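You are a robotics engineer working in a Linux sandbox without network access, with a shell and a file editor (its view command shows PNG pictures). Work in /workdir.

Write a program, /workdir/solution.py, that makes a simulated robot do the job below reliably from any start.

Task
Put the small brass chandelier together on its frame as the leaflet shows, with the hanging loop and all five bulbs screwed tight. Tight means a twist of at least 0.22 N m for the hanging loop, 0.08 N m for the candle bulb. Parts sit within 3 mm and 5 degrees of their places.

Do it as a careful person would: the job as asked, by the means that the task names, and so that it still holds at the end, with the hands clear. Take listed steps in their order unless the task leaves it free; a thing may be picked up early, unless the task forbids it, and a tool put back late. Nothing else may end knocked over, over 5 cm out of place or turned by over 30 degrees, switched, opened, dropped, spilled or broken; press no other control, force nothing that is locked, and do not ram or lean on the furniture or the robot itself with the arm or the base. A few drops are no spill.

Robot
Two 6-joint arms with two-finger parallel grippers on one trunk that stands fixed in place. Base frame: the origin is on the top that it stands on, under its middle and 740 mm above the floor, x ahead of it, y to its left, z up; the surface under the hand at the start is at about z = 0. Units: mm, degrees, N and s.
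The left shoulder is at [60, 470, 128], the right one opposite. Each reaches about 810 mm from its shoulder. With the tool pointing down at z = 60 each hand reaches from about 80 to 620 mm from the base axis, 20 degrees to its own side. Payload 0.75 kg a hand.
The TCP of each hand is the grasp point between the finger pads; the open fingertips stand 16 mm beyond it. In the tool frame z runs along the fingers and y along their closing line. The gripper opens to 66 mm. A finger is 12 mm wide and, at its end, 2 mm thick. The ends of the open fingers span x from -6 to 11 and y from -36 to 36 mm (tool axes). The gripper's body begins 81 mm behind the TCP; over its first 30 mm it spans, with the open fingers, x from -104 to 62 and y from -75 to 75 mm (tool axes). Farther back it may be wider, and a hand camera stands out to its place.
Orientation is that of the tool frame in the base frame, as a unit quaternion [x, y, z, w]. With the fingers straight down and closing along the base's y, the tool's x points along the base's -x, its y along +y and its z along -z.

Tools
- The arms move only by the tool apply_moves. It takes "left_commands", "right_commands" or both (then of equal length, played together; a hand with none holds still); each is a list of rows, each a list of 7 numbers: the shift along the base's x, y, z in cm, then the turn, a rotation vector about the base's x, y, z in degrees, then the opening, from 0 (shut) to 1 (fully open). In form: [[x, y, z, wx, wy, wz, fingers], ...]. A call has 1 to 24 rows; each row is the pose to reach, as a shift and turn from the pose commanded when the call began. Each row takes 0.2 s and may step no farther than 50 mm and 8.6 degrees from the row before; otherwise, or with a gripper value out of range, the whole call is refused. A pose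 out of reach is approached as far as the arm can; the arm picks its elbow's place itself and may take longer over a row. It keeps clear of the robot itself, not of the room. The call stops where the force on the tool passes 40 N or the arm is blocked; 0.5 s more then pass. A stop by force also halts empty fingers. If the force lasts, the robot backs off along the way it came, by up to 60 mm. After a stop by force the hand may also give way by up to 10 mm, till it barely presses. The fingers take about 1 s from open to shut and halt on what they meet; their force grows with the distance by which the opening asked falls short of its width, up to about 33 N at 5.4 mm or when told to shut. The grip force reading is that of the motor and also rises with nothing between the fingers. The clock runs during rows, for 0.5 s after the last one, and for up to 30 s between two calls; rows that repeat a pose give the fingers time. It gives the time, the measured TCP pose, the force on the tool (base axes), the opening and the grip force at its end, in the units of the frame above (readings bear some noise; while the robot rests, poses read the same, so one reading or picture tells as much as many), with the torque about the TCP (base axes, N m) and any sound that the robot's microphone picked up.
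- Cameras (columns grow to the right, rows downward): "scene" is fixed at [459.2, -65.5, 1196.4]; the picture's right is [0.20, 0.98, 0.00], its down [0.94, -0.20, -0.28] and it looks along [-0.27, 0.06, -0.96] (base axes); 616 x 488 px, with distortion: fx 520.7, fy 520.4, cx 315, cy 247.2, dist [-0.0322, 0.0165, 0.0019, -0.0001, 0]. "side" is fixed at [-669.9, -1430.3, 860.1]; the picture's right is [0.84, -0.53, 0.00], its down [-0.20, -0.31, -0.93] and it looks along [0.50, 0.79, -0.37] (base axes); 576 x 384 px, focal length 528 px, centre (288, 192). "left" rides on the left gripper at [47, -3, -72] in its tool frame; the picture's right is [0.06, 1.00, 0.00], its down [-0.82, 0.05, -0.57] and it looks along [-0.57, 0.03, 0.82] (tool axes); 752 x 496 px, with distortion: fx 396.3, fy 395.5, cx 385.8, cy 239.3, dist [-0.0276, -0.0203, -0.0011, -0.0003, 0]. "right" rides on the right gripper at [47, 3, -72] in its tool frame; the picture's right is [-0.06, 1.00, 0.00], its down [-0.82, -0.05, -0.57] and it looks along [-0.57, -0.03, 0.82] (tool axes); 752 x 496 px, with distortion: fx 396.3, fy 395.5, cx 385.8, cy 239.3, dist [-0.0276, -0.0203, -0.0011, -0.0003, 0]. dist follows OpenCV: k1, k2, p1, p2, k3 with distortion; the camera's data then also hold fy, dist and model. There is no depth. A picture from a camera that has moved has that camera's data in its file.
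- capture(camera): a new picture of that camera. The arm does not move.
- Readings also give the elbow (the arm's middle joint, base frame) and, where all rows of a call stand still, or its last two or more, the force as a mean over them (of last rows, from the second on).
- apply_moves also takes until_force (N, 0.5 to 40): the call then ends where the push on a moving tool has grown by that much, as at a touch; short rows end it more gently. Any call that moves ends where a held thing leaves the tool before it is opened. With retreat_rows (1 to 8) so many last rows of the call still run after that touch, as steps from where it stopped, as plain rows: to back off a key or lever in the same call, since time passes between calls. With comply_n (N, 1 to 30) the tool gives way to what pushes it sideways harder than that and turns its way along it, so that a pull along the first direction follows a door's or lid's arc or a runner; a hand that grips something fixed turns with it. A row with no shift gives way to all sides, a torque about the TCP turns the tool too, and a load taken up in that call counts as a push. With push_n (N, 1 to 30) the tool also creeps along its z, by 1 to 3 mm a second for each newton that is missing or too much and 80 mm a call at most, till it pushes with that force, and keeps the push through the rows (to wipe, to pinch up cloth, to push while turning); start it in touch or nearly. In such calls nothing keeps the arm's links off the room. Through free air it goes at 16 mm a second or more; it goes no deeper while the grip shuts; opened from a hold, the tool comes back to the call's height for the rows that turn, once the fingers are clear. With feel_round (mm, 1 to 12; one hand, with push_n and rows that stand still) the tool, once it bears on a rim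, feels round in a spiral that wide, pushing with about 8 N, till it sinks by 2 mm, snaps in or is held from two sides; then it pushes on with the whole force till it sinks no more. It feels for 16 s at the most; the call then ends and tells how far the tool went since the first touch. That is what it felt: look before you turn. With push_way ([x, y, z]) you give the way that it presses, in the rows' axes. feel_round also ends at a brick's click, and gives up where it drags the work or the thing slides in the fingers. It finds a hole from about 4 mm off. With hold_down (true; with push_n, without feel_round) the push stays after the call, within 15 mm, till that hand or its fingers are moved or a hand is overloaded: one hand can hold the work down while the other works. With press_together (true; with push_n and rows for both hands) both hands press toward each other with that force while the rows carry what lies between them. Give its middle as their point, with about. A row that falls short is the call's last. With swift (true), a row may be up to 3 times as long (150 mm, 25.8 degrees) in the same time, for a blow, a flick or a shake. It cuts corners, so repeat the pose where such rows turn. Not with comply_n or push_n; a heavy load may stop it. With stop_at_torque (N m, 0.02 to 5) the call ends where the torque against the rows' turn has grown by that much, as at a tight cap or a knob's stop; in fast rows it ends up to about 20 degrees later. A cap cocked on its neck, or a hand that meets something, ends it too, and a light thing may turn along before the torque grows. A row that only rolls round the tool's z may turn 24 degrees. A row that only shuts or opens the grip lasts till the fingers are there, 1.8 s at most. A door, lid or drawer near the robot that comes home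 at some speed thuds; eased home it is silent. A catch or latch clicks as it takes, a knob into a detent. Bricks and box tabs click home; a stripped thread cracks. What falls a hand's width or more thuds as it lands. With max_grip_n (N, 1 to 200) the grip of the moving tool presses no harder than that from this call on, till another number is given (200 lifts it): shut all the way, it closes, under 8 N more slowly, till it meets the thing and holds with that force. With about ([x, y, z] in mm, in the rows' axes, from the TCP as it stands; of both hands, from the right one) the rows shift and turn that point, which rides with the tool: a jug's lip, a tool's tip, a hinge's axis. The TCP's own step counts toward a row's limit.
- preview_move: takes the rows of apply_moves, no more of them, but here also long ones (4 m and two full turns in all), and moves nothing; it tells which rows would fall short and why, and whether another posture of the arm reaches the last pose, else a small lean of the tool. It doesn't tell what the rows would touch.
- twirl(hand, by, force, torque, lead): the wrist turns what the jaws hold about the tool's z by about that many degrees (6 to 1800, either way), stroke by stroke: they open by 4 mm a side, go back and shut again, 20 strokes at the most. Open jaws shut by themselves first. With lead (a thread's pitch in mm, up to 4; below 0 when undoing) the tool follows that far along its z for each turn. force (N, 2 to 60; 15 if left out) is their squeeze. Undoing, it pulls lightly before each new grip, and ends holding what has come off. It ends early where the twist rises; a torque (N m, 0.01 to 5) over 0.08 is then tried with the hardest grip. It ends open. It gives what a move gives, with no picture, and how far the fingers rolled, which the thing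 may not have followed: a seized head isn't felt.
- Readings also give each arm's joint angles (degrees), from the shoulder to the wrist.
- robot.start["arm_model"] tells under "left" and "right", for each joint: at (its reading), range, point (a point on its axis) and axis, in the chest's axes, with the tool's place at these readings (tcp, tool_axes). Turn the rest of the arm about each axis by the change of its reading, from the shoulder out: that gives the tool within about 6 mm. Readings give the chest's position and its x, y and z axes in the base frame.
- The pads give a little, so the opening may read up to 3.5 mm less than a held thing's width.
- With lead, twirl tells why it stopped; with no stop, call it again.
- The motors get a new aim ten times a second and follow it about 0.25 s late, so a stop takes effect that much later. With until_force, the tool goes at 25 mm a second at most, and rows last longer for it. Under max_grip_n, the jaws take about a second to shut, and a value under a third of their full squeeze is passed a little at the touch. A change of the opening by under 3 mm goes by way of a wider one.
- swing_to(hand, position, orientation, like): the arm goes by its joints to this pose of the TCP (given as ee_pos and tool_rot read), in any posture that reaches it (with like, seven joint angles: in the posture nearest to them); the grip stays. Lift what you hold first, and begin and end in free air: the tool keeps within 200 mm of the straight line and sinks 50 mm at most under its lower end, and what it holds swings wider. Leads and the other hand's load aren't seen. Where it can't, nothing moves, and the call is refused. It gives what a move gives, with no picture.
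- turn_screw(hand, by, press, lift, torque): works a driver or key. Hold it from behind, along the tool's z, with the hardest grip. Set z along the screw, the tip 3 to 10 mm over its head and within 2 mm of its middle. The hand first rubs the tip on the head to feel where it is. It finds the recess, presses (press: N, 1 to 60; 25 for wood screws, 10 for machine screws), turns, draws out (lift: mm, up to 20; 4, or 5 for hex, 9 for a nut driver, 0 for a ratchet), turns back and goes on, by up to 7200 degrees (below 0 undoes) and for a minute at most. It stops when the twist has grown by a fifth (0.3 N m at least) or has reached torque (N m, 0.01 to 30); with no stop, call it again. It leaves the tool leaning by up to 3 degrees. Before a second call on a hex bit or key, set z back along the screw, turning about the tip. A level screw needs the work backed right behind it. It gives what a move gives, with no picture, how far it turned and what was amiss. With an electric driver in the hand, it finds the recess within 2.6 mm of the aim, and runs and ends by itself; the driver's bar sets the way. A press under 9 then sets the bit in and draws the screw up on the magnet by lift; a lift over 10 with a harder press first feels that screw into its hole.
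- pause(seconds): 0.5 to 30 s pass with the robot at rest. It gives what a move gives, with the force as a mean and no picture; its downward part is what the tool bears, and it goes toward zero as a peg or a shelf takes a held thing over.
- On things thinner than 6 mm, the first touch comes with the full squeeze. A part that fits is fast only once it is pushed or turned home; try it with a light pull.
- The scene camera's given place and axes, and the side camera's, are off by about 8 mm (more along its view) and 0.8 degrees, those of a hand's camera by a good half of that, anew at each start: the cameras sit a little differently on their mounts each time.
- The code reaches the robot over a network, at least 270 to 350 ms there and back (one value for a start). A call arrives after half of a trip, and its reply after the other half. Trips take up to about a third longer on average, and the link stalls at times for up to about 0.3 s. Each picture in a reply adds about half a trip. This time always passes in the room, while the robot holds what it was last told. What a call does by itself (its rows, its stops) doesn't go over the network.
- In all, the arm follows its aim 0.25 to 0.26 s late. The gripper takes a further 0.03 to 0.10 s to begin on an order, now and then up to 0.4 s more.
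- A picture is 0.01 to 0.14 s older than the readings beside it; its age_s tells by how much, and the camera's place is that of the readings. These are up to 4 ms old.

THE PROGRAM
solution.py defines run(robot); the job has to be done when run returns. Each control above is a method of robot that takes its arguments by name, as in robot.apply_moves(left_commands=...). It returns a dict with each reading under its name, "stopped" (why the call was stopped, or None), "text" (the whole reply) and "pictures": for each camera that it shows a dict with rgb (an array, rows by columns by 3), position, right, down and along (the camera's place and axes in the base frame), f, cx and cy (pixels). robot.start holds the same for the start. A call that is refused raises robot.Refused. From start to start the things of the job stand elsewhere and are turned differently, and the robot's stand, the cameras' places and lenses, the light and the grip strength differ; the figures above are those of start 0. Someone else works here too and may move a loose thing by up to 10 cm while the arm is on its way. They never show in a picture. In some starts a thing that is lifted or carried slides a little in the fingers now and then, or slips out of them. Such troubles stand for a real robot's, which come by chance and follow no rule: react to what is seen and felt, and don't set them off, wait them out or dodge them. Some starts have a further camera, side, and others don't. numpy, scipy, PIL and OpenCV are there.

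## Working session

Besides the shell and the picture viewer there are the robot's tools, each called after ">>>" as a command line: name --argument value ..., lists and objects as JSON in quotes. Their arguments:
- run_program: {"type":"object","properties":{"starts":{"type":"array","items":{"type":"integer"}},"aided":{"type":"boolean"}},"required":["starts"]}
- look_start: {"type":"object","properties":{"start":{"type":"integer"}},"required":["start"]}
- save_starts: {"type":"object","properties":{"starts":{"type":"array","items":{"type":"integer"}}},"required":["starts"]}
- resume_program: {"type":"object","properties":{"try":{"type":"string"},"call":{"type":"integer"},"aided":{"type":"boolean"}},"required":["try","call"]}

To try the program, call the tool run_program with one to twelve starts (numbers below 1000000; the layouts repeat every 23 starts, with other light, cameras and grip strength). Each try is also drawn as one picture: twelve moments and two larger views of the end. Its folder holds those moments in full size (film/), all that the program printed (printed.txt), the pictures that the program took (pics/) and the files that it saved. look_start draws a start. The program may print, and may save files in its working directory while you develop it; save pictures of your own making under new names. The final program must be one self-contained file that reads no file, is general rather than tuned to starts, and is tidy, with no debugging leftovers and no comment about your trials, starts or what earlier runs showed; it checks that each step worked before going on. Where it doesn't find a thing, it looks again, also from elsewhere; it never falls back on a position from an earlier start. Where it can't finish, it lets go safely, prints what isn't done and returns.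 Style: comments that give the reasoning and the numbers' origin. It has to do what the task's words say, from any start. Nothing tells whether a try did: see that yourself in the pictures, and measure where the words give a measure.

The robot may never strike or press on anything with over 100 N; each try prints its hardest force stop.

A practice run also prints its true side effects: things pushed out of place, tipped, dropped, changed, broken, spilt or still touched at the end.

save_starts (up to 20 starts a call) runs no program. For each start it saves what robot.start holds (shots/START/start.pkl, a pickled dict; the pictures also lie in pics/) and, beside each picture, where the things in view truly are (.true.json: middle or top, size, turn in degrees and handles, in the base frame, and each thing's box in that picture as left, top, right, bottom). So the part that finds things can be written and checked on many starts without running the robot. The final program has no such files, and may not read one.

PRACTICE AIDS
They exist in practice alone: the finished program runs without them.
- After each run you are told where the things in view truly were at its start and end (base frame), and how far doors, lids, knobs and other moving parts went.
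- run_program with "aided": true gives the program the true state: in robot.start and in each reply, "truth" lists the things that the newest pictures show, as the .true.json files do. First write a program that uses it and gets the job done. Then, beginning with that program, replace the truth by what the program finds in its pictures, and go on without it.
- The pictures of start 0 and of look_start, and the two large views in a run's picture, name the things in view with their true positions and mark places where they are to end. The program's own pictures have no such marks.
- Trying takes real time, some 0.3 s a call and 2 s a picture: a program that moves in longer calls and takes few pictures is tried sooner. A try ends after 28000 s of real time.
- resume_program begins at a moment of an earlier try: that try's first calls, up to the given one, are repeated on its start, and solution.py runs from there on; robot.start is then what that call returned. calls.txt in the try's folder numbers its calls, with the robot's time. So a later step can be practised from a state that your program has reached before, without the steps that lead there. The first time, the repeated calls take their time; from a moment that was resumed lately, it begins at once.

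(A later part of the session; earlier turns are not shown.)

>>> run_program --starts '[30003,30005,30006,30008,30009,30010]'

```text
start 30003: the program ran to its end; ended at 906 s after 305 calls; force stops 0; side effects: none; picture: runs/048_start30003/film.png
truly, at the start (base frame, mm): brass column middle [383.0, 213.0, 41.0], turned -98.0 degrees; brass crown middle [344.0, 333.0, 12.0], turned -121.0 degrees; candle sleeve middle [266.0, 443.0, 29.0], turned -78.0 degrees; candle sleeve middle [238.0, 233.0, 29.0], turned -117.0 degrees; candle sleeve middle [169.0, 294.0, 29.0], turned -77.0 degrees; candle sleeve middle [234.0, 353.0, 29.0], turned -73.0 degrees; candle sleeve middle [300.0, 202.0, 29.0], turned -62.0 degrees; hanging loop middle [330.0, 418.0, 27.0], turned -111.0 degrees; candle bulb middle [228.0, -228.0, 52.0], turned -73.0 degrees; candle bulb middle [248.0, -291.0, 52.0], turned -73.0 degrees; candle bulb middle [268.0, -354.0, 52.0], turned -73.0 degrees; candle bulb middle [301.0, -239.0, 52.0], turned -73.0 degrees; candle bulb middle [321.0, -302.0, 52.0], turned -73.0 degrees; bulb holder middle [279.0, -281.0, 11.0], turned -73.0 degrees; leaflet middle [517.0, -238.0, 133.0], turned -98.0 degrees
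truly, at the end (base frame, mm): brass column middle [300.0, 10.0, 127.0], turned 52.0 degrees; brass crown middle [300.0, 9.0, 180.0], turned 59.0 degrees; candle sleeve middle [266.0, 443.0, 29.0], turned -78.0 degrees; candle sleeve middle [238.0, 233.0, 29.0], turned -117.0 degrees; candle sleeve middle [169.0, 294.0, 29.0], turned -77.0 degrees; candle sleeve middle [234.0, 353.0, 29.0], turned -73.0 degrees; candle sleeve middle [300.0, 202.0, 29.0], turned -62.0 degrees; hanging loop middle [635.0, 45.0, 8.0], turned 149.0 degrees; candle bulb middle [81.0, -214.0, 17.0], turned -112.0 degrees; candle bulb middle [238.0, -293.0, 52.0], turned -65.0 degrees; candle bulb middle [266.0, -353.0, 52.0], turned -65.0 degrees; candle bulb middle [283.0, -236.0, 52.0], turned -65.0 degrees; candle bulb middle [311.0, -295.0, 52.0], turned -65.0 degrees; bulb holder middle [267.0, -279.0, 11.0], turned -65.0 degrees; leaflet middle [517.0, -238.0, 133.0], turned -98.0 degrees; tall side middle [270.0, 724.0, 51.0], turned 0.0 degrees
hanging loop: the loop is not where it was
hanging loop: the loop is not where it was
Stopped: not found: loop. Not done: hanging loop, sleeve 1, sleeve 2, sleeve 3, sleeve 4, sleeve 5, bulb 1, bulb 2, bulb 3, bulb 4, bulb 5

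start 30005: the program ran to its end; ended at 1609 s after 719 calls; force stops 0; side effects: none; picture: runs/048_start30005/film.png
truly, at the start (base frame, mm): brass column middle [399.0, 140.0, 41.0], turned -53.0 degrees; brass crown middle [357.0, 280.0, 12.0], turned -100.0 degrees; candle sleeve middle [114.0, 285.0, 29.0], turned -108.0 degrees; candle sleeve middle [281.0, 336.0, 29.0], turned -96.0 degrees; candle sleeve middle [286.0, 234.0, 29.0], turned -60.0 degrees; candle sleeve middle [186.0, 282.0, 29.0], turned -124.0 degrees; candle sleeve middle [156.0, 203.0, 29.0], turned -115.0 degrees; hanging loop middle [402.0, 438.0, 27.0], turned -85.0 degrees; candle bulb middle [132.0, -209.0, 52.0], turned -66.0 degrees; candle bulb middle [160.0, -269.0, 52.0], turned -66.0 degrees; candle bulb middle [187.0, -329.0, 52.0], turned -66.0 degrees; candle bulb middle [206.0, -212.0, 52.0], turned -66.0 degrees; candle bulb middle [234.0, -272.0, 52.0], turned -66.0 degrees; leaflet middle [481.0, -244.0, 133.0], turned -99.0 degrees; bulb holder middle [190.0, -255.0, 11.0], turned -66.0 degrees
truly, at the end (base frame, mm): brass column middle [300.0, 10.0, 127.0], turned -67.0 degrees; brass crown middle [300.0, 9.0, 180.0], turned -122.0 degrees; candle sleeve middle [151.0, 10.0, 123.0], turned -55.0 degrees; candle sleeve middle [420.0, 98.0, 123.0], turned -59.0 degrees; candle sleeve middle [255.0, 151.0, 123.0], turned 85.0 degrees; candle sleeve middle [254.0, -131.0, 123.0], turned -48.0 degrees; candle sleeve middle [420.0, -77.0, 123.0], turned -115.0 degrees; hanging loop middle [300.0, 10.0, 219.0], turned -14.0 degrees; candle bulb middle [420.0, 97.0, 182.0], turned -30.0 degrees; candle bulb middle [254.0, 151.0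, 182.0], turned 65.0 degrees; candle bulb middle [152.0, 10.0, 182.0], turned 93.0 degrees; candle bulb middle [254.0, -131.0, 182.0], turned 7.0 degrees; candle bulb middle [420.0, -77.0, 182.0], turned 93.0 degrees; bulb holder middle [190.0, -255.0, 11.0], turned -65.0 degrees; leaflet middle [481.0, -244.0, 133.0], turned -99.0 degrees; tall side middle [270.0, 724.0, 51.0], turned 0.0 degrees
The chandelier is put together.

start 30006: the program ran to its end; ended at 1570 s after 698 calls; force stops 0; side effects: none; picture: runs/048_start30006/film.png
truly, at the start (base frame, mm): brass column middle [410.0, 265.0, 41.0], turned -107.0 degrees; brass crown middle [377.0, 369.0, 12.0], turned -84.0 degrees; candle sleeve middle [89.0, 329.0, 29.0], turned -114.0 degrees; candle sleeve middle [58.0, 274.0, 29.0], turned -95.0 degrees; candle sleeve middle [210.0, 189.0, 29.0], turned -130.0 degrees; candle sleeve middle [233.0, 350.0, 29.0], turned -104.0 degrees; candle sleeve middle [271.0, 223.0, 29.0], turned -122.0 degrees; hanging loop middle [311.0, 449.0, 27.0], turned -124.0 degrees; candle bulb middle [295.0, -214.0, 52.0], turned -117.0 degrees; candle bulb middle [265.0, -273.0, 52.0], turned -117.0 degrees; candle bulb middle [235.0, -332.0, 52.0], turned -117.0 degrees; candle bulb middle [339.0, -273.0, 52.0], turned -117.0 degrees; candle bulb middle [309.0, -332.0, 52.0], turned -117.0 degrees; leaflet middle [547.0, -206.0, 133.0], turned -87.0 degrees; bulb holder middle [295.0, -288.0, 11.0], turned -117.0 degrees
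truly, at the end (base frame, mm): brass column middle [300.0, 11.0, 127.0], turned -77.0 degrees; brass crown middle [300.0, 9.0, 180.0], turned 103.0 degrees; candle sleeve middle [255.0, 150.0, 123.0], turned 16.0 degrees; candle sleeve middle [420.0, 97.0, 123.0], turned -67.0 degrees; candle sleeve middle [152.0, 10.0, 123.0], turned -166.0 degrees; candle sleeve middle [255.0, -131.0, 123.0], turned -18.0 degrees; candle sleeve middle [419.0, -77.0, 123.0], turned -77.0 degrees; hanging loop middle [300.0, 10.0, 219.0], turned 165.0 degrees; candle bulb middle [152.0, 10.0, 182.0], turned -117.0 degrees; candle bulb middle [420.0, -77.0, 182.0], turned -40.0 degrees; candle bulb middle [254.0, 151.0, 182.0], turned -129.0 degrees; candle bulb middle [254.0, -131.0, 182.0], turned 23.0 degrees; candle bulb middle [420.0, 97.0, 182.0], turned -118.0 degrees; bulb holder middle [294.0, -289.0, 11.0], turned -116.0 degrees; tall side middle [270.0, 724.0, 51.0], turned 0.0 degrees; leaflet middle [547.0, -206.0, 133.0], turned -87.0 degrees
The chandelier is put together.

start 30008: the program ran to its end; ended at 1594 s after 750 calls; force stops 0; side effects: none; picture: runs/048_start30008/film.png
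truly, at the start (base frame, mm): brass column middle [383.0, 239.0, 41.0], turned -107.0 degrees; brass crown middle [407.0, 341.0, 12.0], turned -63.0 degrees; candle sleeve middle [81.0, 313.0, 29.0], turned -112.0 degrees; candle sleeve middle [103.0, 265.0, 29.0], turned -63.0 degrees; candle sleeve middle [219.0, 217.0, 29.0], turned -67.0 degrees; candle sleeve middle [310.0, 270.0, 29.0], turned -58.0 degrees; candle sleeve middle [330.0, 333.0, 29.0], turned -127.0 degrees; hanging loop middle [327.0, 435.0, 27.0], turned -92.0 degrees; candle bulb middle [285.0, -230.0, 52.0], turned -126.0 degrees; candle bulb middle [246.0, -283.0, 52.0], turned -126.0 degrees; candle bulb middle [207.0, -336.0, 52.0], turned -126.0 degrees; candle bulb middle [318.0, -296.0, 52.0], turned -126.0 degrees; candle bulb middle [279.0, -349.0, 52.0], turned -126.0 degrees; leaflet middle [525.0, -234.0, 133.0], turned -99.0 degrees; bulb holder middle [272.0, -303.0, 11.0], turned -126.0 degrees
truly, at the end (base frame, mm): brass column middle [300.0, 10.0, 127.0], turned -78.0 degrees; brass crown middle [300.0, 10.0, 180.0], turned -70.0 degrees; candle sleeve middle [255.0, 151.0, 123.0], turned -26.0 degrees; candle sleeve middle [152.0, 10.0, 123.0], turned 66.0 degrees; candle sleeve middle [420.0, 97.0, 123.0], turned -59.0 degrees; candle sleeve middle [255.0, -131.0, 123.0], turned 44.0 degrees; candle sleeve middle [420.0, -77.0, 123.0], turned -113.0 degrees; hanging loop middle [300.0, 10.0, 219.0], turned -14.0 degrees; candle bulb middle [420.0, -77.0, 182.0], turned -124.0 degrees; candle bulb middle [254.0, -131.0, 182.0], turned 13.0 degrees; candle bulb middle [152.0, 10.0, 182.0], turned -126.0 degrees; candle bulb middle [254.0, 151.0, 182.0], turned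 -100.0 degrees; candle bulb middle [420.0, 97.0, 182.0], turned -135.0 degrees; bulb holder middle [272.0, -303.0, 11.0], turned -126.0 degrees; leaflet middle [525.0, -234.0, 133.0], turned -99.0 degrees; tall side middle [270.0, 724.0, 51.0], turned 0.0 degrees
The chandelier is put together.

start 30009: the program ran to its end; ended at 1626 s after 702 calls; force stops 0; side effects: none; picture: runs/048_start30009/film.png
truly, at the start (base frame, mm): brass column middle [236.0, 203.0, 41.0], turned -99.0 degrees; brass crown middle [316.0, 345.0, 12.0], turned -57.0 degrees; candle sleeve middle [64.0, 335.0, 29.0], turned -71.0 degrees; candle sleeve middle [150.0, 313.0, 29.0], turned -82.0 degrees; candle sleeve middle [62.0, 166.0, 29.0], turned -87.0 degrees; candle sleeve middle [163.0, 384.0, 29.0], turned -115.0 degrees; candle sleeve middle [143.0, 195.0, 29.0], turned -120.0 degrees; hanging loop middle [253.0, 431.0, 27.0], turned -98.0 degrees; candle bulb middle [162.0, -215.0, 52.0], turned -71.0 degrees; candle bulb middle [184.0, -277.0, 52.0], turned -71.0 degrees; candle bulb middle [205.0, -340.0, 52.0], turned -71.0 degrees; candle bulb middle [235.0, -225.0, 52.0], turned -71.0 degrees; candle bulb middle [257.0, -287.0, 52.0], turned -71.0 degrees; leaflet middle [476.0, -222.0, 133.0], turned -109.0 degrees; bulb holder middle [215.0, -266.0, 11.0], turned -71.0 degrees
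truly, at the end (base frame, mm): brass column middle [300.0, 10.0, 127.0], turned -3.0 degrees; brass crown middle [300.0, 10.0, 180.0], turned -101.0 degrees; candle sleeve middle [254.0, 150.0, 123.0], turned -174.0 degrees; candle sleeve middle [419.0, 97.0, 123.0], turned -177.0 degrees; candle sleeve middle [420.0, -76.0, 123.0], turned -123.0 degrees; candle sleeve middle [152.0, 10.0, 123.0], turned 72.0 degrees; candle sleeve middle [255.0, -131.0, 123.0], turned -33.0 degrees; hanging loop middle [300.0, 10.0, 219.0], turned -25.0 degrees; candle bulb middle [420.0, 97.0, 182.0], turned 24.0 degrees; candle bulb middle [152.0, 10.0, 182.0], turned 64.0 degrees; candle bulb middle [420.0, -77.0, 182.0], turned 74.0 degrees; candle bulb middle [254.0, -131.0, 182.0], turned 0.0 degrees; candle bulb middle [254.0, 151.0, 182.0], turned -98.0 degrees; bulb holder middle [215.0, -266.0, 11.0], turned -71.0 degrees; leaflet middle [476.0, -222.0, 133.0], turned -109.0 degrees; tall side middle [270.0, 724.0, 51.0], turned 0.0 degrees
The chandelier is put together.

start 30010: the program ran to its end; ended at 1687 s after 737 calls; force stops 0; side effects: none; picture: runs/048_start30010/film.png
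truly, at the start (base frame, mm): brass column middle [401.0, 170.0, 41.0], turned -67.0 degrees; brass crown middle [411.0, 323.0, 12.0], turned -106.0 degrees; candle sleeve middle [35.0, 270.0, 29.0], turned -66.0 degrees; candle sleeve middle [156.0, 207.0, 29.0], turned -66.0 degrees; candle sleeve middle [259.0, 241.0, 29.0], turned -105.0 degrees; candle sleeve middle [155.0, 307.0, 29.0], turned -127.0 degrees; candle sleeve middle [266.0, 300.0, 29.0], turned -83.0 degrees; hanging loop middle [233.0, 472.0, 27.0], turned -59.0 degrees; candle bulb middle [216.0, -210.0, 52.0], turned -67.0 degrees; candle bulb middle [243.0, -270.0, 52.0], turned -67.0 degrees; candle bulb middle [269.0, -331.0, 52.0], turned -67.0 degrees; candle bulb middle [290.0, -214.0, 52.0], turned -67.0 degrees; candle bulb middle [316.0, -275.0, 52.0], turned -67.0 degrees; bulb holder middle [273.0, -257.0, 11.0], turned -67.0 degrees; leaflet middle [513.0, -287.0, 133.0], turned -92.0 degrees
truly, at the end (base frame, mm): brass column middle [300.0, 10.0, 127.0], turned 63.0 degrees; brass crown middle [300.0, 10.0, 180.0], turned 75.0 degrees; candle sleeve middle [254.0, -131.0, 123.0], turned -96.0 degrees; candle sleeve middle [419.0, -77.0, 123.0], turned -62.0 degrees; candle sleeve middle [152.0, 10.0, 123.0], turned -142.0 degrees; candle sleeve middle [420.0, 97.0, 123.0], turned -39.0 degrees; candle sleeve middle [254.0, 151.0, 123.0], turned -41.0 degrees; hanging loop middle [300.0, 10.0, 219.0], turned 128.0 degrees; candle bulb middle [254.0, 151.0, 182.0], turned 49.0 degrees; candle bulb middle [254.0, -131.0, 182.0], turned 73.0 degrees; candle bulb middle [152.0, 10.0, 182.0], turned 113.0 degrees; candle bulb middle [420.0, -77.0, 182.0], turned -72.0 degrees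; candle bulb middle [420.0, 97.0, 182.0], turned -120.0 degrees; bulb holder middle [273.0, -258.0, 11.0], turned -66.0 degrees; leaflet middle [513.0, -287.0, 133.0], turned -92.0 degrees; tall side middle [270.0, 724.0, 51.0], turned 0.0 degrees
The chandelier is put together.
```

View /workdir/runs/048_start30003/film.png

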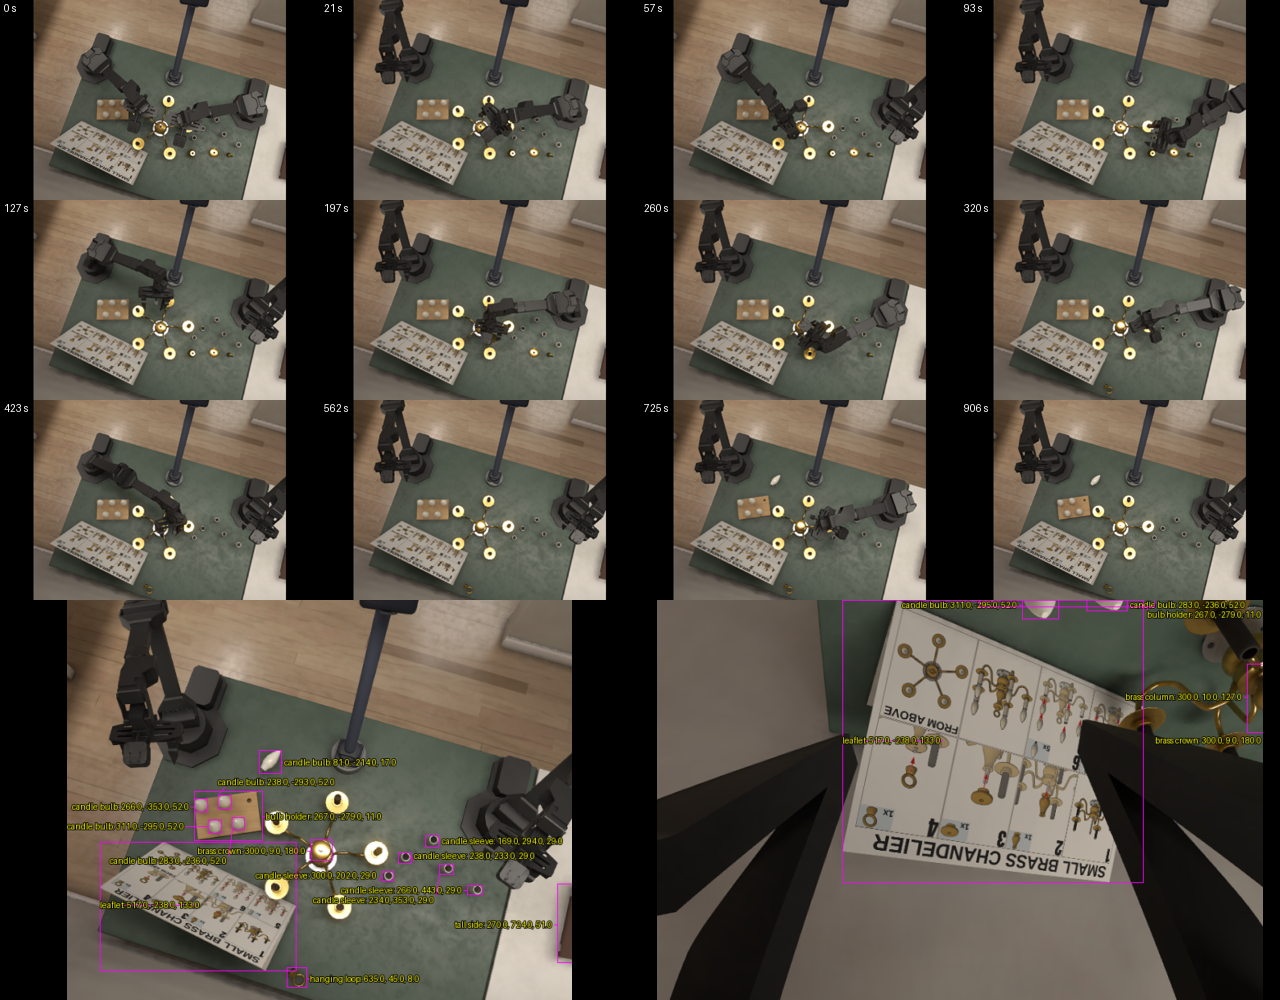

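```bash
cd /workdir/runs/048_start30003; ls . pics | head -120; cut -c1-220 calls.txt | sed -n 95,310p
```

```text
.:
calls.txt
film
film.png
pics
printed.txt
solution.py

pics:
000_left.json
000_left.png
000_right.json
000_right.png
000_scene.json
000_scene.png
000_side.json
000_side.png
004_scene.json
004_scene.png
008_left.json
008_left.png
012_left.json
012_left.png
016_left.json
016_left.png
019_left.json
019_left.png
021_left.json
021_left.png
025_right.json
025_right.png
029_right.json
029_right.png
032_right.json
032_right.png
034_right.json
034_right.png
037_right.json
037_right.png
041_left.json
041_left.png
043_left.json
043_left.png
046_left.json
046_left.png
048_left.json
048_left.png
051_left.json
051_left.png
053_left.json
053_left.png
056_left.json
056_left.png
060_right.json
060_right.png
062_right.json
062_right.png
065_right.json
065_right.png
067_right.json
067_right.png
070_right.json
070_right.png
072_right.json
072_right.png
075_right.json
075_right.png
080_left.json
080_left.png
082_left.json
082_left.png
086_left.json
086_left.png
090_left.json
090_left.png
099_left.json
099_left.png
103_left.json
103_left.png
105_left.json
105_left.png
114_left.json
114_left.png
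117_left.json
117_left.png
132_left.json
132_left.png
135_left.json
135_left.png
137_left.json
137_left.png
142_left.json
142_left.png
148_left.json
148_left.png
151_left.json
151_left.png
153_left.json
153_left.png
155_left.json
155_left.png
159_left.json
159_left.png
161_left.json
161_left.png
163_left.json
163_left.png
165_left.json
165_left.png
168_left.json
168_left.png
170_left.json
170_left.png
174_left.json
174_left.png
176_left.json
176_left.png
178_left.json
178_left.png
180_left.json
95 241.8 s capture
96 244.0 s apply_moves
97 245.2 s apply_moves
98 246.4 s apply_moves
99 247.6 s apply_moves
100 248.8 s apply_moves
101 250.0 s apply_moves
102 251.2 s apply_moves
103 253.3 s apply_moves
104 255.1 s apply_moves
105 256.3 s apply_moves
106 257.5 s apply_moves
107 259.5 s apply_moves
108 259.8 s capture
109 264.1 s apply_moves
110 265.3 s apply_moves
111 265.6 s capture
112 268.0 s apply_moves
113 268.3 s capture
114 270.2 s apply_moves
115 271.5 s pause
116 273.3 s apply_moves
117 273.6 s capture
118 277.9 s apply_moves
119 279.7 s pause
120 282.9 s apply_moves
121 284.8 s apply_moves
122 287.5 s apply_moves
123 287.8 s capture
124 290.1 s apply_moves
125 290.4 s capture
126 292.6 s apply_moves
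127 292.9 s capture
128 295.5 s apply_moves
129 295.8 s capture
130 300.9 s apply_moves
131 303.6 s apply_moves
132 303.9 s capture
133 307.4 s apply_moves
134 307.7 s capture
135 311.5 s apply_moves
136 311.8 s capture
137 315.5 s apply_moves
138 315.8 s capture
139 319.7 s apply_moves
140 320.1 s capture
141 323.8 s apply_moves
142 324.1 s capture
143 328.8 s apply_moves
144 361.4 s apply_moves
145 361.7 s capture
146 366.0 s apply_moves
147 366.3 s capture
148 370.0 s apply_moves
149 370.3 s capture
150 375.0 s apply_moves
151 375.3 s capture
152 380.9 s apply_moves
153 381.2 s capture
154 384.4 s apply_moves
155 384.7 s capture
156 390.9 s apply_moves
157 391.2 s capture
158 396.1 s apply_moves
159 398.8 s apply_moves
160 399.1 s capture
161 401.6 s apply_moves
162 401.9 s capture
163 406.5 s apply_moves
164 406.8 s capture
165 411.6 s apply_moves
166 411.8 s capture
167 416.7 s apply_moves
168 417.0 s capture
169 422.5 s apply_moves
170 422.8 s capture
171 426.5 s apply_moves
172 427.9 s apply_moves
173 428.2 s capture
174 433.8 s apply_moves
175 466.2 s apply_moves
176 466.5 s capture
177 469.9 s apply_moves
178 470.2 s capture
179 473.8 s apply_moves
180 474.1 s capture
181 479.4 s apply_moves
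182 479.6 s capture
183 483.7 s apply_moves
184 484.0 s capture
185 487.9 s apply_moves
186 488.2 s capture
187 491.9 s apply_moves
188 492.2 s capture
189 498.1 s apply_moves
190 499.5 s apply_moves
191 502.3 s apply_moves
192 502.6 s capture
193 506.7 s apply_moves
194 507.0 s capture
195 509.9 s apply_moves
196 510.2 s capture
197 513.7 s apply_moves
198 514.0 s capture
199 519.7 s apply_moves
200 520.0 s capture
201 524.2 s apply_moves
202 524.5 s capture
203 528.3 s apply_moves
204 528.6 s capture
205 531.1 s apply_moves
206 562.1 s apply_moves
207 566.9 s apply_moves
208 569.3 s apply_moves
209 570.6 s apply_moves
210 571.9 s apply_moves
211 575.3 s apply_moves
212 578.7 s apply_moves
213 580.0 s pause
214 585.8 s apply_moves
215 588.9 s apply_moves
216 590.1 s apply_moves
217 591.5 s apply_moves
218 593.5 s apply_moves
219 598.4 s apply_moves
220 602.2 s apply_moves
221 602.5 s capture
222 604.9 s apply_moves
223 605.2 s capture
224 609.0 s apply_moves
225 609.3 s capture
226 614.0 s apply_moves
227 614.3 s capture
228 618.3 s apply_moves
229 651.2 s apply_moves
230 651.5 s capture
231 655.6 s apply_moves
232 655.9 s capture
233 660.7 s apply_moves
234 661.0 s capture
235 667.1 s apply_moves
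236 667.4 s capture
237 674.3 s apply_moves
238 675.5 s apply_moves
239 675.9 s capture
240 682.0 s apply_moves
241 682.2 s capture
242 686.3 s apply_moves
243 686.6 s capture
244 691.5 s apply_moves
245 725.4 s apply_moves
246 725.7 s capture
247 729.6 s apply_moves
248 729.9 s capture
249 736.0 s apply_moves
250 736.3 s capture
251 742.6 s apply_moves
252 742.9 s capture
253 748.3 s apply_moves
254 748.6 s capture
255 754.1 s apply_moves
256 754.3 s capture
257 759.0 s apply_moves
258 759.3 s capture
259 764.5 s apply_moves
260 766.7 s apply_moves
261 767.0 s capture
262 770.3 s apply_moves
263 770.6 s capture
264 775.1 s apply_moves
265 775.4 s capture
266 779.1 s apply_moves
267 779.4 s capture
268 786.0 s apply_moves
269 786.4 s capture
270 791.9 s apply_moves
271 792.2 s capture
272 795.5 s apply_moves
273 795.8 s capture
274 801.8 s apply_moves
275 833.8 s apply_moves
276 834.1 s capture
277 839.1 s apply_moves
278 839.4 s capture
279 843.6 s apply_moves
280 843.9 s capture
281 847.4 s apply_moves
282 847.7 s capture
283 851.6 s apply_moves
284 851.9 s capture
285 857.9 s apply_moves
286 858.2 s capture
287 863.9 s apply_moves
288 864.2 s capture
289 869.3 s apply_moves
290 871.3 s apply_moves
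291 871.6 s capture
292 875.4 s apply_moves
293 875.7 s capture
294 879.0 s apply_moves
295 879.3 s capture
296 883.0 s apply_moves
297 883.4 s capture
298 888.9 s apply_moves
299 889.2 s capture
300 893.4 s apply_moves
301 893.7 s capture
302 899.5 s apply_moves
303 900.7 s apply_moves
304 901.0 s capture
305 905.8 s apply_moves
```

```bash
cd /workdir/runs/048_start30003; ls pics/*.png | sed -n 38,140p | xargs -n1 basename | tr '\n' ' '; cat /workdir/w/xl2.py; cat /workdir/w/rp.py; cat pics/137_left.json
```

```text
117_left.png 132_left.png 135_left.png 137_left.png 142_left.png 148_left.png 151_left.png 153_left.png 155_left.png 159_left.png 161_left.png 163_left.png 165_left.png 168_left.png 170_left.png 174_left.png 176_left.png 178_left.png 180_left.png 183_left.png 185_left.png 187_left.png 190_right.png 193_right.png 195_right.png 197_right.png 199_right.png 201_right.png 205_right.png 209_left.png 211_left.png 213_left.png 215_left.png 217_left.png 219_left.png 222_left.png 226_right.png 228_right.png 230_right.png 232_right.png 235_right.png 237_right.png 239_right.png 258_right.png 260_right.png 262_right.png 264_right.png 268_right.png 270_right.png 272_right.png 274_right.png 277_right.png 279_right.png 282_right.png 286_left.png 288_left.png 290_left.png 292_left.png 294_left.png 296_left.png 298_left.png 302_right.png 304_right.png 306_right.png 308_right.png 310_right.png 312_right.png 314_right.png 318_left.png 320_left.png 322_left.png 324_left.png 326_left.png 328_left.png 330_left.png 333_right.png 335_right.png 338_right.png 340_right.png 342_right.png 344_right.png 347_right.png import pickle,time as _time
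np.set_printoptions(precision=1,suppress=True,linewidth=220)
np.set_printoptions(legacy='1.25')
NAMES={'brass column':'column','brass crown':'crown','candle sleeve':'sleeve','candle bulb':'bulb','hanging loop':'loop','leaflet':'leaflet','bulb holder':'holder'}
LOG=[]; KEPT=[]; SPY=[None]
import builtins as _b; _NOTES=open('notes.txt','w')
def print(*a):
    _b.print(*a,file=_NOTES); _NOTES.flush()
    if isinstance(a[0],str) and not a[0].startswith('  '): _b.print(*[str(x)[:200] for x in a])
def _f(x):
    if isinstance(x,(float,np.floating)): return str(round(float(x),2))
    if isinstance(x,tuple): return '('+' '.join(map(_f,x))+')'
    return str(x)
def note(*a,picture=None,T=None,thing=None):
    s=SPY[0]; txt=' '.join(map(_f,a)); tag=''
    if picture is not None:
        KEPT.append(dict(tag=txt,hand=picture.arm.hand,n=s.n,shot=picture.shot,T=picture.T,given=picture.given,tool=picture.T@inv(picture.arm.lens(picture.arm.error)),width=picture.arm.width,fit=T,kind=thing.kind if thing else 'frame')); tag=f'[k{len(KEPT)-1}]'
    if thing is not None and s.truth:
        c=put(T,thing.shape.middle[None])[0]; L=[t for t in s.truth if NAMES.get(t['name'])==thing.kind]
        if L: t=min(L,key=lambda t:np.linalg.norm(t['centre']-c)); tag+=f" est-truth {c-t['centre']} tilt {t['tilt']}"
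    print(s.n,txt,tag)
_develop=Arm.develop
def _dev(self,shot):
    p=_develop(self,shot); p.shot=SPY[0].shots; return p
Arm.develop=_dev
_run=globals().get('run')
def run(robot):
    t0=_time.process_time()
    try: (globals().get('xrun') or _run)(Spy(robot))
    finally: pickle.dump(LOG,open('log.pkl','wb')); pickle.dump(KEPT,open('kept.pkl','wb')); print('cpu',round(_time.process_time()-t0),'calls',SPY[0].n)
class Spy:
    def __init__(s,robot): s.r=robot; s.start=robot.start; s.Refused=robot.Refused; s.n=0; s.shots=0; s.truth=robot.start.get('truth'); SPY[0]=s
    def __getattr__(s,name):
        def f(**kw):
            s.n+=1; r=getattr(s.r,name)(**kw); s.shots+=name=='capture'
            LOG.append(dict(n=s.n,name=name,kw=kw,r={k:v for k,v in r.items() if k!='pictures'}))
            if name=='capture': s.truth=r.get('truth')
            if r.get('stopped'): print('  STOP',s.n,r['stopped'][:200])
            for l in r['text'].split('\n'):
                if not l.startswith(('time','left_','right_','chest','left joints','right joints','stops so far','stopped')) and name!='capture': print('  TEXT',s.n,l[:200])
            return r
        return f
def resume(sp,cls,fx=300):
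    P={h:sp.r.capture(camera=h)['pictures'][h] for h in HANDS}; sp.start=dict(sp.r.pause(seconds=.5),pictures=P)
    s=cls(sp); s.frame=s.first_frame=np.array(STATE.get('frame',pose([fx,10,0]))); s.frame_fixed=True; s.floor=0; sp.n=STATE['n']+3
    for k,T,H in STATE['things']: t=Thing(k,np.array(T)); t.in_hand=None if H is None else np.array(H); s.things.append(t)
    for i,a in enumerate(s.arms):
        a.error=np.array(STATE['err'][i]); a.view=a.develop(P[a.hand])
        if 'aim' in STATE:
            a.aim=np.array(STATE['aim'][i]); a.opening=STATE['opening'][i]; a.held=None if STATE['held'][i] is None else s.things[STATE['held'][i]]
    s.margin=lambda a:20
    s.sight_frame=lambda p:True
    return s
def dump(s,name):
    pickle.dump(dict(frame=s.frame.tolist(),err=[a.error.tolist() for a in s.arms],things=[(t.kind,t.T.tolist(),None if t.in_hand is None else t.in_hand.tolist()) for t in s.things],n=s.robot.n,
      aim=[a.aim.tolist() for a in s.arms],opening=[a.opening for a in s.arms],held=[s.things.index(a.held) if a.held else None for a in s.arms]),open(name+'.pkl','wb')); print('MARK',name,s.robot.n)
def truth_of(s,arm,kind,near):
    arm.picture(); L=[t for t in s.robot.truth or [] if NAMES.get(t['name'])==kind]
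    if L: t=min(L,key=lambda t:np.linalg.norm(t['centre']-near)); print('   truth',{k:v for k,v in t.items() if k not in('box','name','size')})
def park(s,a):
    sg=1 if a.hand=='left' else -1
    s.travel(a,a.joints_for(pose([200,sg*330,330])@hand_pose(-sg*45,25)))
_identify=Search.identify; _SNAPS=[]
def _idf(job,pictures,points):
    _SNAPS.append(dict(n=SPY[0].n,frame=job.frame,points=points,things=[(t.kind,t.T,bool(t.place)) for t in job.things],
        pics=[dict(shot=p.shot,T=p.T,robot=p.robot,free=np.packbits(p.free>0.5,axis=1),hand=p.arm.hand) for p in pictures]))
    _identify(job,pictures,points); _SNAPS[-1]['after']=[(t.kind,t.T,bool(t.place)) for t in job.things]; pickle.dump(_SNAPS,open('ds.pkl','wb'))
Search.identify=_idf
# replays a run offline with its own solution.py and pickles the job's state at each call of the named methods
import sys,pickle,glob,json,cv2,numpy as np,os
class End(BaseException): pass
class Replay:
    class Refused(Exception): pass
    def __init__(s,run):
        s.d=f'/workdir/runs/{run}'; s.L=pickle.load(open(s.d+'/log.pkl','rb')); s.i=0
        st=int(run.split('start')[1]); fs=sorted(glob.glob(s.d+'/pics/*.png'),key=lambda f:int(os.path.basename(f).split('_')[0]))
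        s.fs=[f for f in fs if not os.path.basename(f).startswith('000_')]
        s.start=pickle.load(open(f'/workdir/shots/{st}/start.pkl','rb'))
    def __getattr__(s,name):
        def f(**kw):
            if s.i>=len(s.L): raise End
            e=s.L[s.i]; s.i+=1; assert e['name']==name,(s.i,e['name'],name); r=dict(e['r'])
            if name=='capture':
                f=s.fs.pop(0); d=json.load(open(f[:-4]+'.json')); d['rgb']=cv2.imread(f)[...,::-1].copy(); d['file']=f; r['pictures']={kw['camera']:d}
            return r
        return f
if __name__=='__main__':
    run=sys.argv[1]; stop=int(sys.argv[2]); G={'__name__':'sol'}; exec(open(f'/workdir/runs/{run}/solution.py').read(),G)
    os.chdir('/tmp'); R=Replay(run); D=[]
    P=G['Picture']; init=P.__init__
    def i2(s,shot): init(s,shot); s.file=shot.get('file')
    P.__init__=i2
    def snap(job,pictures,tag):
        D.append(dict(tag=tag,n=R.i,frame=job.frame,err=[a.error for a in job.arms],things=[(t.kind,t.T,bool(t.place)) for t in job.things],truth=job.robot.truth,
            pics=[dict(file=p.file,T=p.T,robot=p.robot,free=p.free.astype(bool),hand=p.arm.hand if p.arm else None) for p in pictures]))
        pickle.dump(D,open(f'/tmp/ds_{run}.pkl','wb'))
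        if len(D)>=stop: raise End
    S=G['Search']; idf=S.identify; lk=G['likely']
    def identify(job,pictures,points):
        snap(job,pictures,'identify')
        if len(D)<=2 or not os.environ.get('SKIP'): idf(job,pictures,points)
    S.identify=identify
    def likely(pictures,shape,*a):
        if shape is G['SHAPES']['leaflet']: f=sys._getframe(1).f_locals; snap(f['self'],f['pictures'],'leaflet')
        return lk(pictures,shape,*a)
    G['likely']=likely
    try: G['_run'](G['Spy'](R))
    except End: pass
{"position": [352.9, 493.2, 60.3], "right": [0.9619, -0.2737, -0.0008], "down": [-0.0711, -0.2528, 0.9649], "along": [-0.2642, -0.9281, -0.2626], "f": 396.3, "cx": 385.8, "cy": 239.3, "fy": 395.5, "dist": [-0.0276, -0.0203, -0.0011, -0.0003, 0], "model": "radial", "age_s": 0.069}
```

```bash
cd /workdir/runs/048_start30003/pics; python3 - <<'E'
import cv2,numpy as np
names=['137_left','142_left','226_right','228_right','230_right','232_right','235_right','237_right','239_right','258_right','260_right','262_right']
ims=[cv2.putText(cv2.resize(cv2.imread(n+'.png'),(500,330)),n,(5,20),0,0.7,(0,255,255),2) for n in names]
cv2.imwrite('/tmp/m.png',np.vstack([np.hstack(ims[i:i+3]) for i in range(0,12,3)]))
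E
```

```text
(no output)
```

View /tmp/m.png

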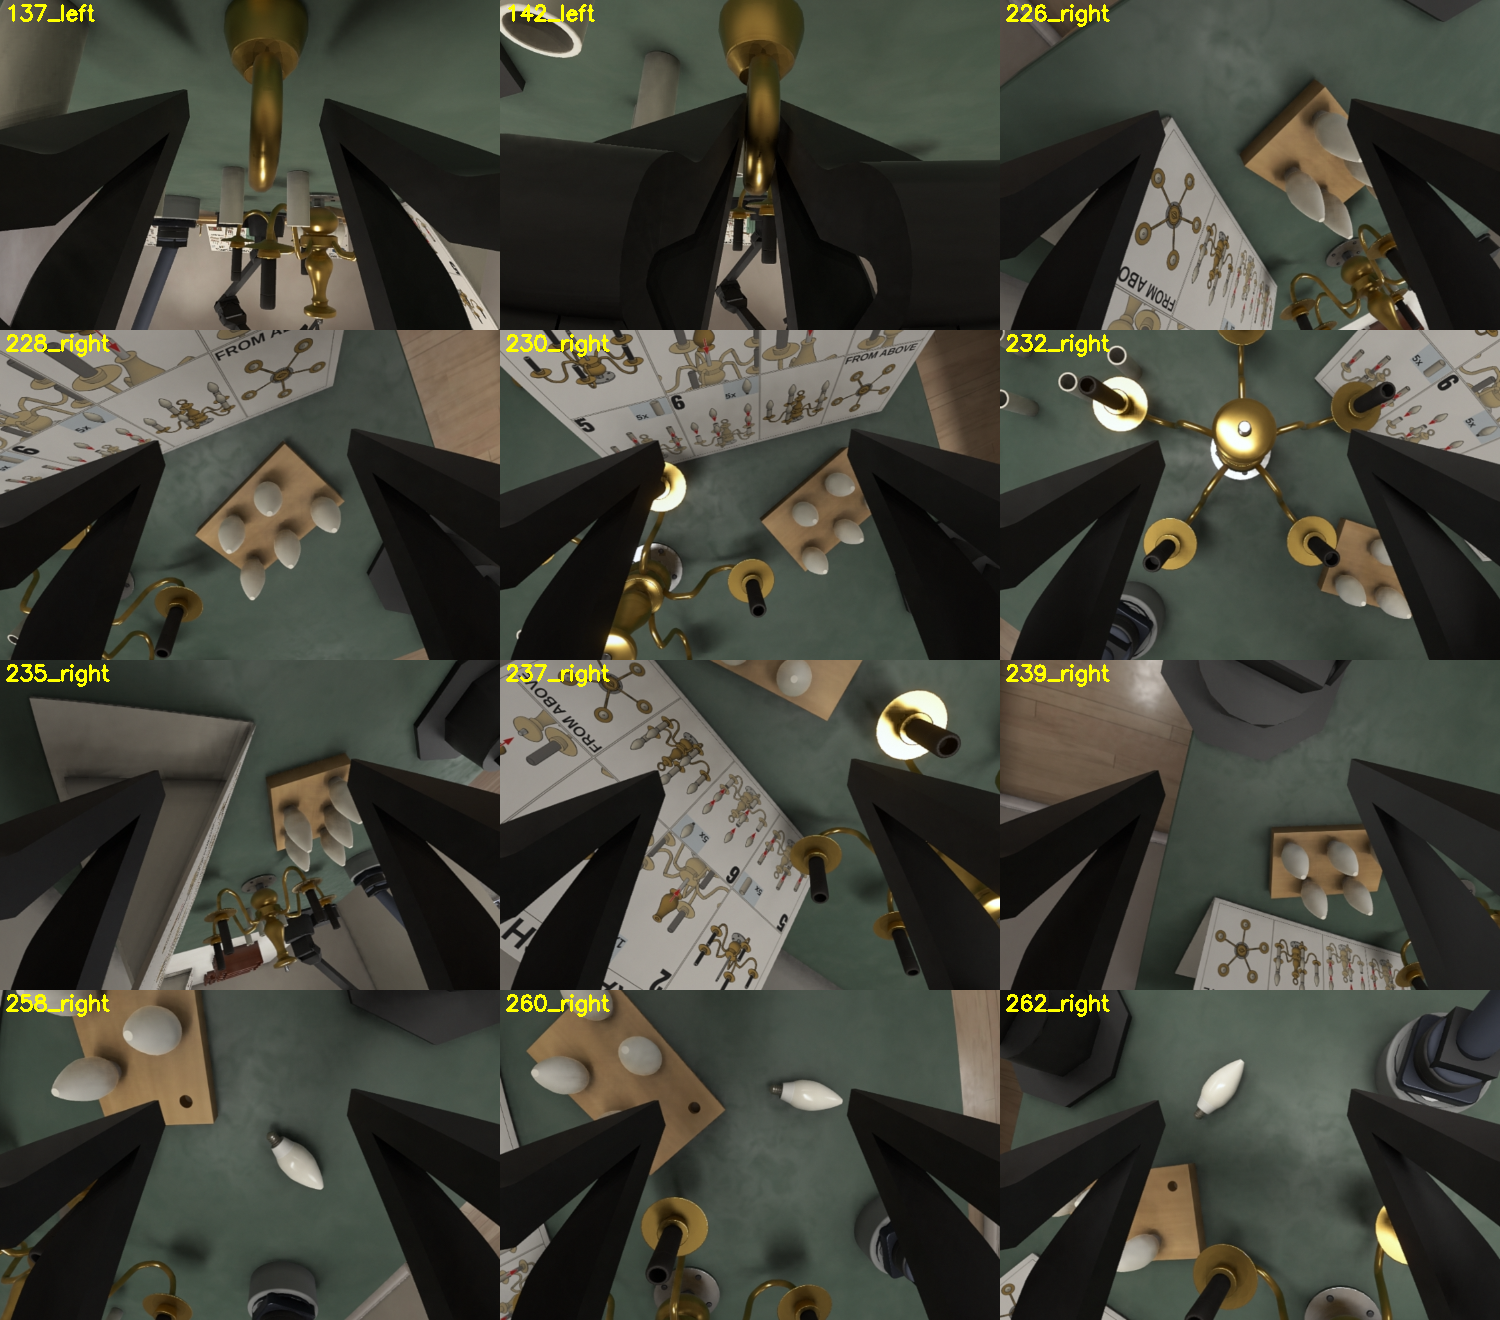

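>>> save_starts --starts '[30003]'

```text
shots/30003: start.pkl, pics/000_scene.true.json, pics/000_right.true.json, pics/000_left.true.json, pics/000_side.true.json
```

```bash
cd /workdir; cat w/dev.py | head -60; cat /tmp/x53.py; grep -n DBG src/75_search.py src/70_site.py | cut -c1-220; nproc; ls -d runs/*/ds.pkl | wc -l
```

```text
import pickle,sys,json,glob,os,time; sys.path.insert(0,'/workdir/w')
from mont import mont
for _f in sorted(glob.glob('/workdir/src/[0-9]*.py')): exec(compile(open(_f).read(),_f,'exec'))
np.set_printoptions(precision=2,suppress=True,linewidth=220)
def shot(f):
    d=json.load(open(f+'.json')); d['rgb']=cv2.imread(f+'.png')[...,::-1].copy(); return d
def draw(pic,rgb,items,s=1,gamma=.7,others=()):
    im=(255*(rgb[...,::-1]/255)**gamma).astype(np.uint8); im[pic.free<.5]=(im[pic.free<.5]*[1,.8,.8]+[50,0,0]).clip(0,255)
    im=cv2.resize(im,None,fx=s,fy=s,interpolation=cv2.INTER_CUBIC)
    for shape,T in items:
        X,t=pic.outline(shape,T,others,4)
        if not len(X): continue
        u,n=pic.crossing(X,t); k=(abs(u-300).max(1)<500); u=u[k]; n=n[k]
        if not len(u): continue
        d,st=pic.edges(u,n,3)
        for p,dd,ss in zip(u,d,st): cv2.circle(im,tuple(np.round(((p+.5)*s-.5)*16).astype(int)),14,(0,255,0) if abs(dd)<1.2 and ss>3 else (0,0,255),-1,cv2.LINE_AA,4)
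    return im
def truth(start):
    T={}
    for f in glob.glob(f'/workdir/shots/{start%23}/pics/*.true.json'):
        for x in json.load(open(f))['things']: T[(x['name'],tuple(x['centre']))]=x
    return list(T.values())
NAMES={'brass column':'column','brass crown':'crown','candle sleeve':'sleeve','candle bulb':'bulb','hanging loop':'loop'}
def note(*a,**k): pass
def xa(sp,job):
    rng=np.random.default_rng(int(abs(sp.start['left_ee_pos'][0]*1000+sp.start['right_wrist_force'][0]*77)))
    t00=_time.process_time()
    class Dropped(BaseException): pass
    def put_on(arm,place):
        th=arm.held
        if place.thread is None and th.kind=='bulb': return Job.put_on(job,arm,place)
        if STATE_['armed'] is False: raise Dropped
        for _ in range(200):
            a=np.radians(rng.uniform(40,170)); r=rng.uniform(80,150); p=job.frame[:3,3]+[r*np.cos(a),r*np.sin(a),rng.uniform(60,130)]
            T=pose(p,[rng.normal()*8,rng.normal()*8,0])@spin(2,rng.uniform(-180,180))@inv(th.in_hand); q=arm.joints_for(T)
            if job.room(arm).clearance(q[None],66,job.load(arm))[0]>6:
                try: job.travel(arm,q); break
                except Trouble as e: print('  drop travel',e)
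        arm.held=None; arm.grip(66); arm.wait(2); STATE_['armed']=False
        print(f'DROP {th.kind} at {p.round()} n={sp.n}'); raise Lost(th)
    job.put_on=put_on
    order=list(rng.permutation(3))*DROPS
    for k in order[:DROPS]:
        place=job.steps[k]; place.tried=[]; STATE_['armed']=True; n0=sp.n; t0=_time.process_time()
        if STOCK[place.kind]==0: continue
        while 1:
          try:
            job.do_step(place)
          except Dropped:
            print(f'RECOVERED {place.kind} calls {sp.n-n0} cpu {_time.process_time()-t0:.0f}')
            arm=next(a for a in job.arms if a.held); th=arm.held
            for spot in job.free_spots(arm,th):
                goals=pose(spot)@spin(2,FULL_TURN); sc=rate_pick(job.room(arm),goals@inv(th.in_hand),th.how)
                if sc.max()>0: th.spare_spot=goals[sc.argmax()]; break
            try: job.set_down(arm)
            except Lost as e: job.find_again(place,e.thing)
          except Trouble as e:
            print(f'FAILED {place.kind}: {e}'); STOCK[place.kind]=0
            try: job.free_hands(); job.park_both()
            except Trouble as e: print('then',e); return
            sp.capture(camera='scene'); print('   truth',[{k:v for k,v in t.items() if k not in('box','name','size')} for t in sp.truth or [] if NAMES.get(t['name'])==place.kind])
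          break
    job.park_both()
STATE_={}; DROPS=3

def xb(sp,job):
    rng=np.random.default_rng(int(abs(sp.start['left_ee_pos'][0]*1000+sp.start['right_wrist_force'][0]*77)))
    def one(place):
        arm,th,w,start,end=job.choose_slide(place); m0=job.middle(th); t0=_time.process_time()
        job.slide(arm,th,w,start,end); job.find_again(place,th); th=job.loose(place.kind)[0]; m=job.middle(th)
        r=np.linalg.norm((m-job.frame[:3,3])[:2])
        print(f'RESULT {place.kind} {job.kind_} pitch {angle_between(start[:3,2],-UP):.0f} plan {(end-start)[:2,3].round()} got {(m-m0)[:2].round()} r {r:.0f} up {th.T[2,2]:.2f} n={sp.n} cpu {_time.process_time()-t0:.0f}')
        return r
    for k in rng.permutation(3):
        place=job.steps[k]
        try:
            if place.kind!='crown':
                keep=SET_DOWN_TILTS[place.kind]; SET_DOWN_TILTS[place.kind]=[101] if k==0 else [55,65,75]
                def spots(arm,thing):
                    S=np.array([job.frame[:3,3]+r*np.array([np.cos(a),np.sin(a),0]) for r in (200,220,240) for a in np.radians(np.arange(55,160,5))])
                    sp_=job.room(arm,thing).tree.query(S+30*UP)[0]
                    for _ in range(2):
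                        s_=S[sp_.argmax()]; sp_=np.minimum(sp_,np.linalg.norm(S-s_,axis=1)); yield s_
                job.free_spots=spots; way,goal=job.choose_shift(place,job.loose(place.kind)); del job.free_spots
                if way is None: way,goal=job.choose_shift(place,job.loose(place.kind))
                SET_DOWN_TILTS[place.kind]=keep
                try:
                    job.pick(place,*way); way[1].spare_spot=goal; job.set_down(way[0])
                    if k==2 or not job.spot(way[0],way[1]): raise Lost(way[1])
                except Lost as e: job.find_again(place,e.thing)
            job.rate_spot=lambda room,spot: 200-2*abs(np.linalg.norm((spot-job.frame[:3,3])[:2])-90)
            for _ in range(2):
                if one(place)<135: break
            del job.rate_spot
            for _ in range(3):
                if one(place)>170: break
        except Trouble as e:
            print('FAILED',place.kind,e); job.__dict__.pop('rate_spot',None); STOCK[place.kind]=0
    job.park_both()

def xrun(sp):
    job=Job(sp); job.begin(); job.survey(); job.steps=job.places()
    (xb if job.frame[0,3]>325 else xa)(sp,job)
src/75_search.py:68:        note("  busy", found[-1], score.max())  #DBG
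src/75_search.py:127:                note("leaflet", score, fit.T[:2, 3], np.degrees(np.arctan2(fit.T[1, 0], fit.T[0, 0])), fit.seen, fit.share, sum(check.hits for check in checks) / max(1, sum(check.seen for check in ch
src/75_search.py:170:                note("found", kind, self.middle(thing), "up", thing.T[2, 2], "score", score, fit.seen, fit.share)  #DBG
src/75_search.py:173:            elif apart and fit.share > 0.45:  #DBG
src/75_search.py:174:                note("  not", kind, self.middle(thing), "up", thing.T[2, 2], "score", score, fit.seen, fit.share)  #DBG
src/75_search.py:186:                note("gone", thing.kind, thing.T[:3, 3], fit.seen, fit.share)  #DBG
src/75_search.py:195:                note("holder", fit.T[:3, 3], fit.seen, fit.share)  #DBG
src/75_search.py:232:        note("frame", self.frame[:3, 3], [int(picture.sighted) for picture in pictures])  #DBG
src/70_site.py:104:            note("overview", fit.T[:3, 3], between(np.eye(4), fit.T)[3:], fit.seen, fit.share)  #DBG
2
15
```

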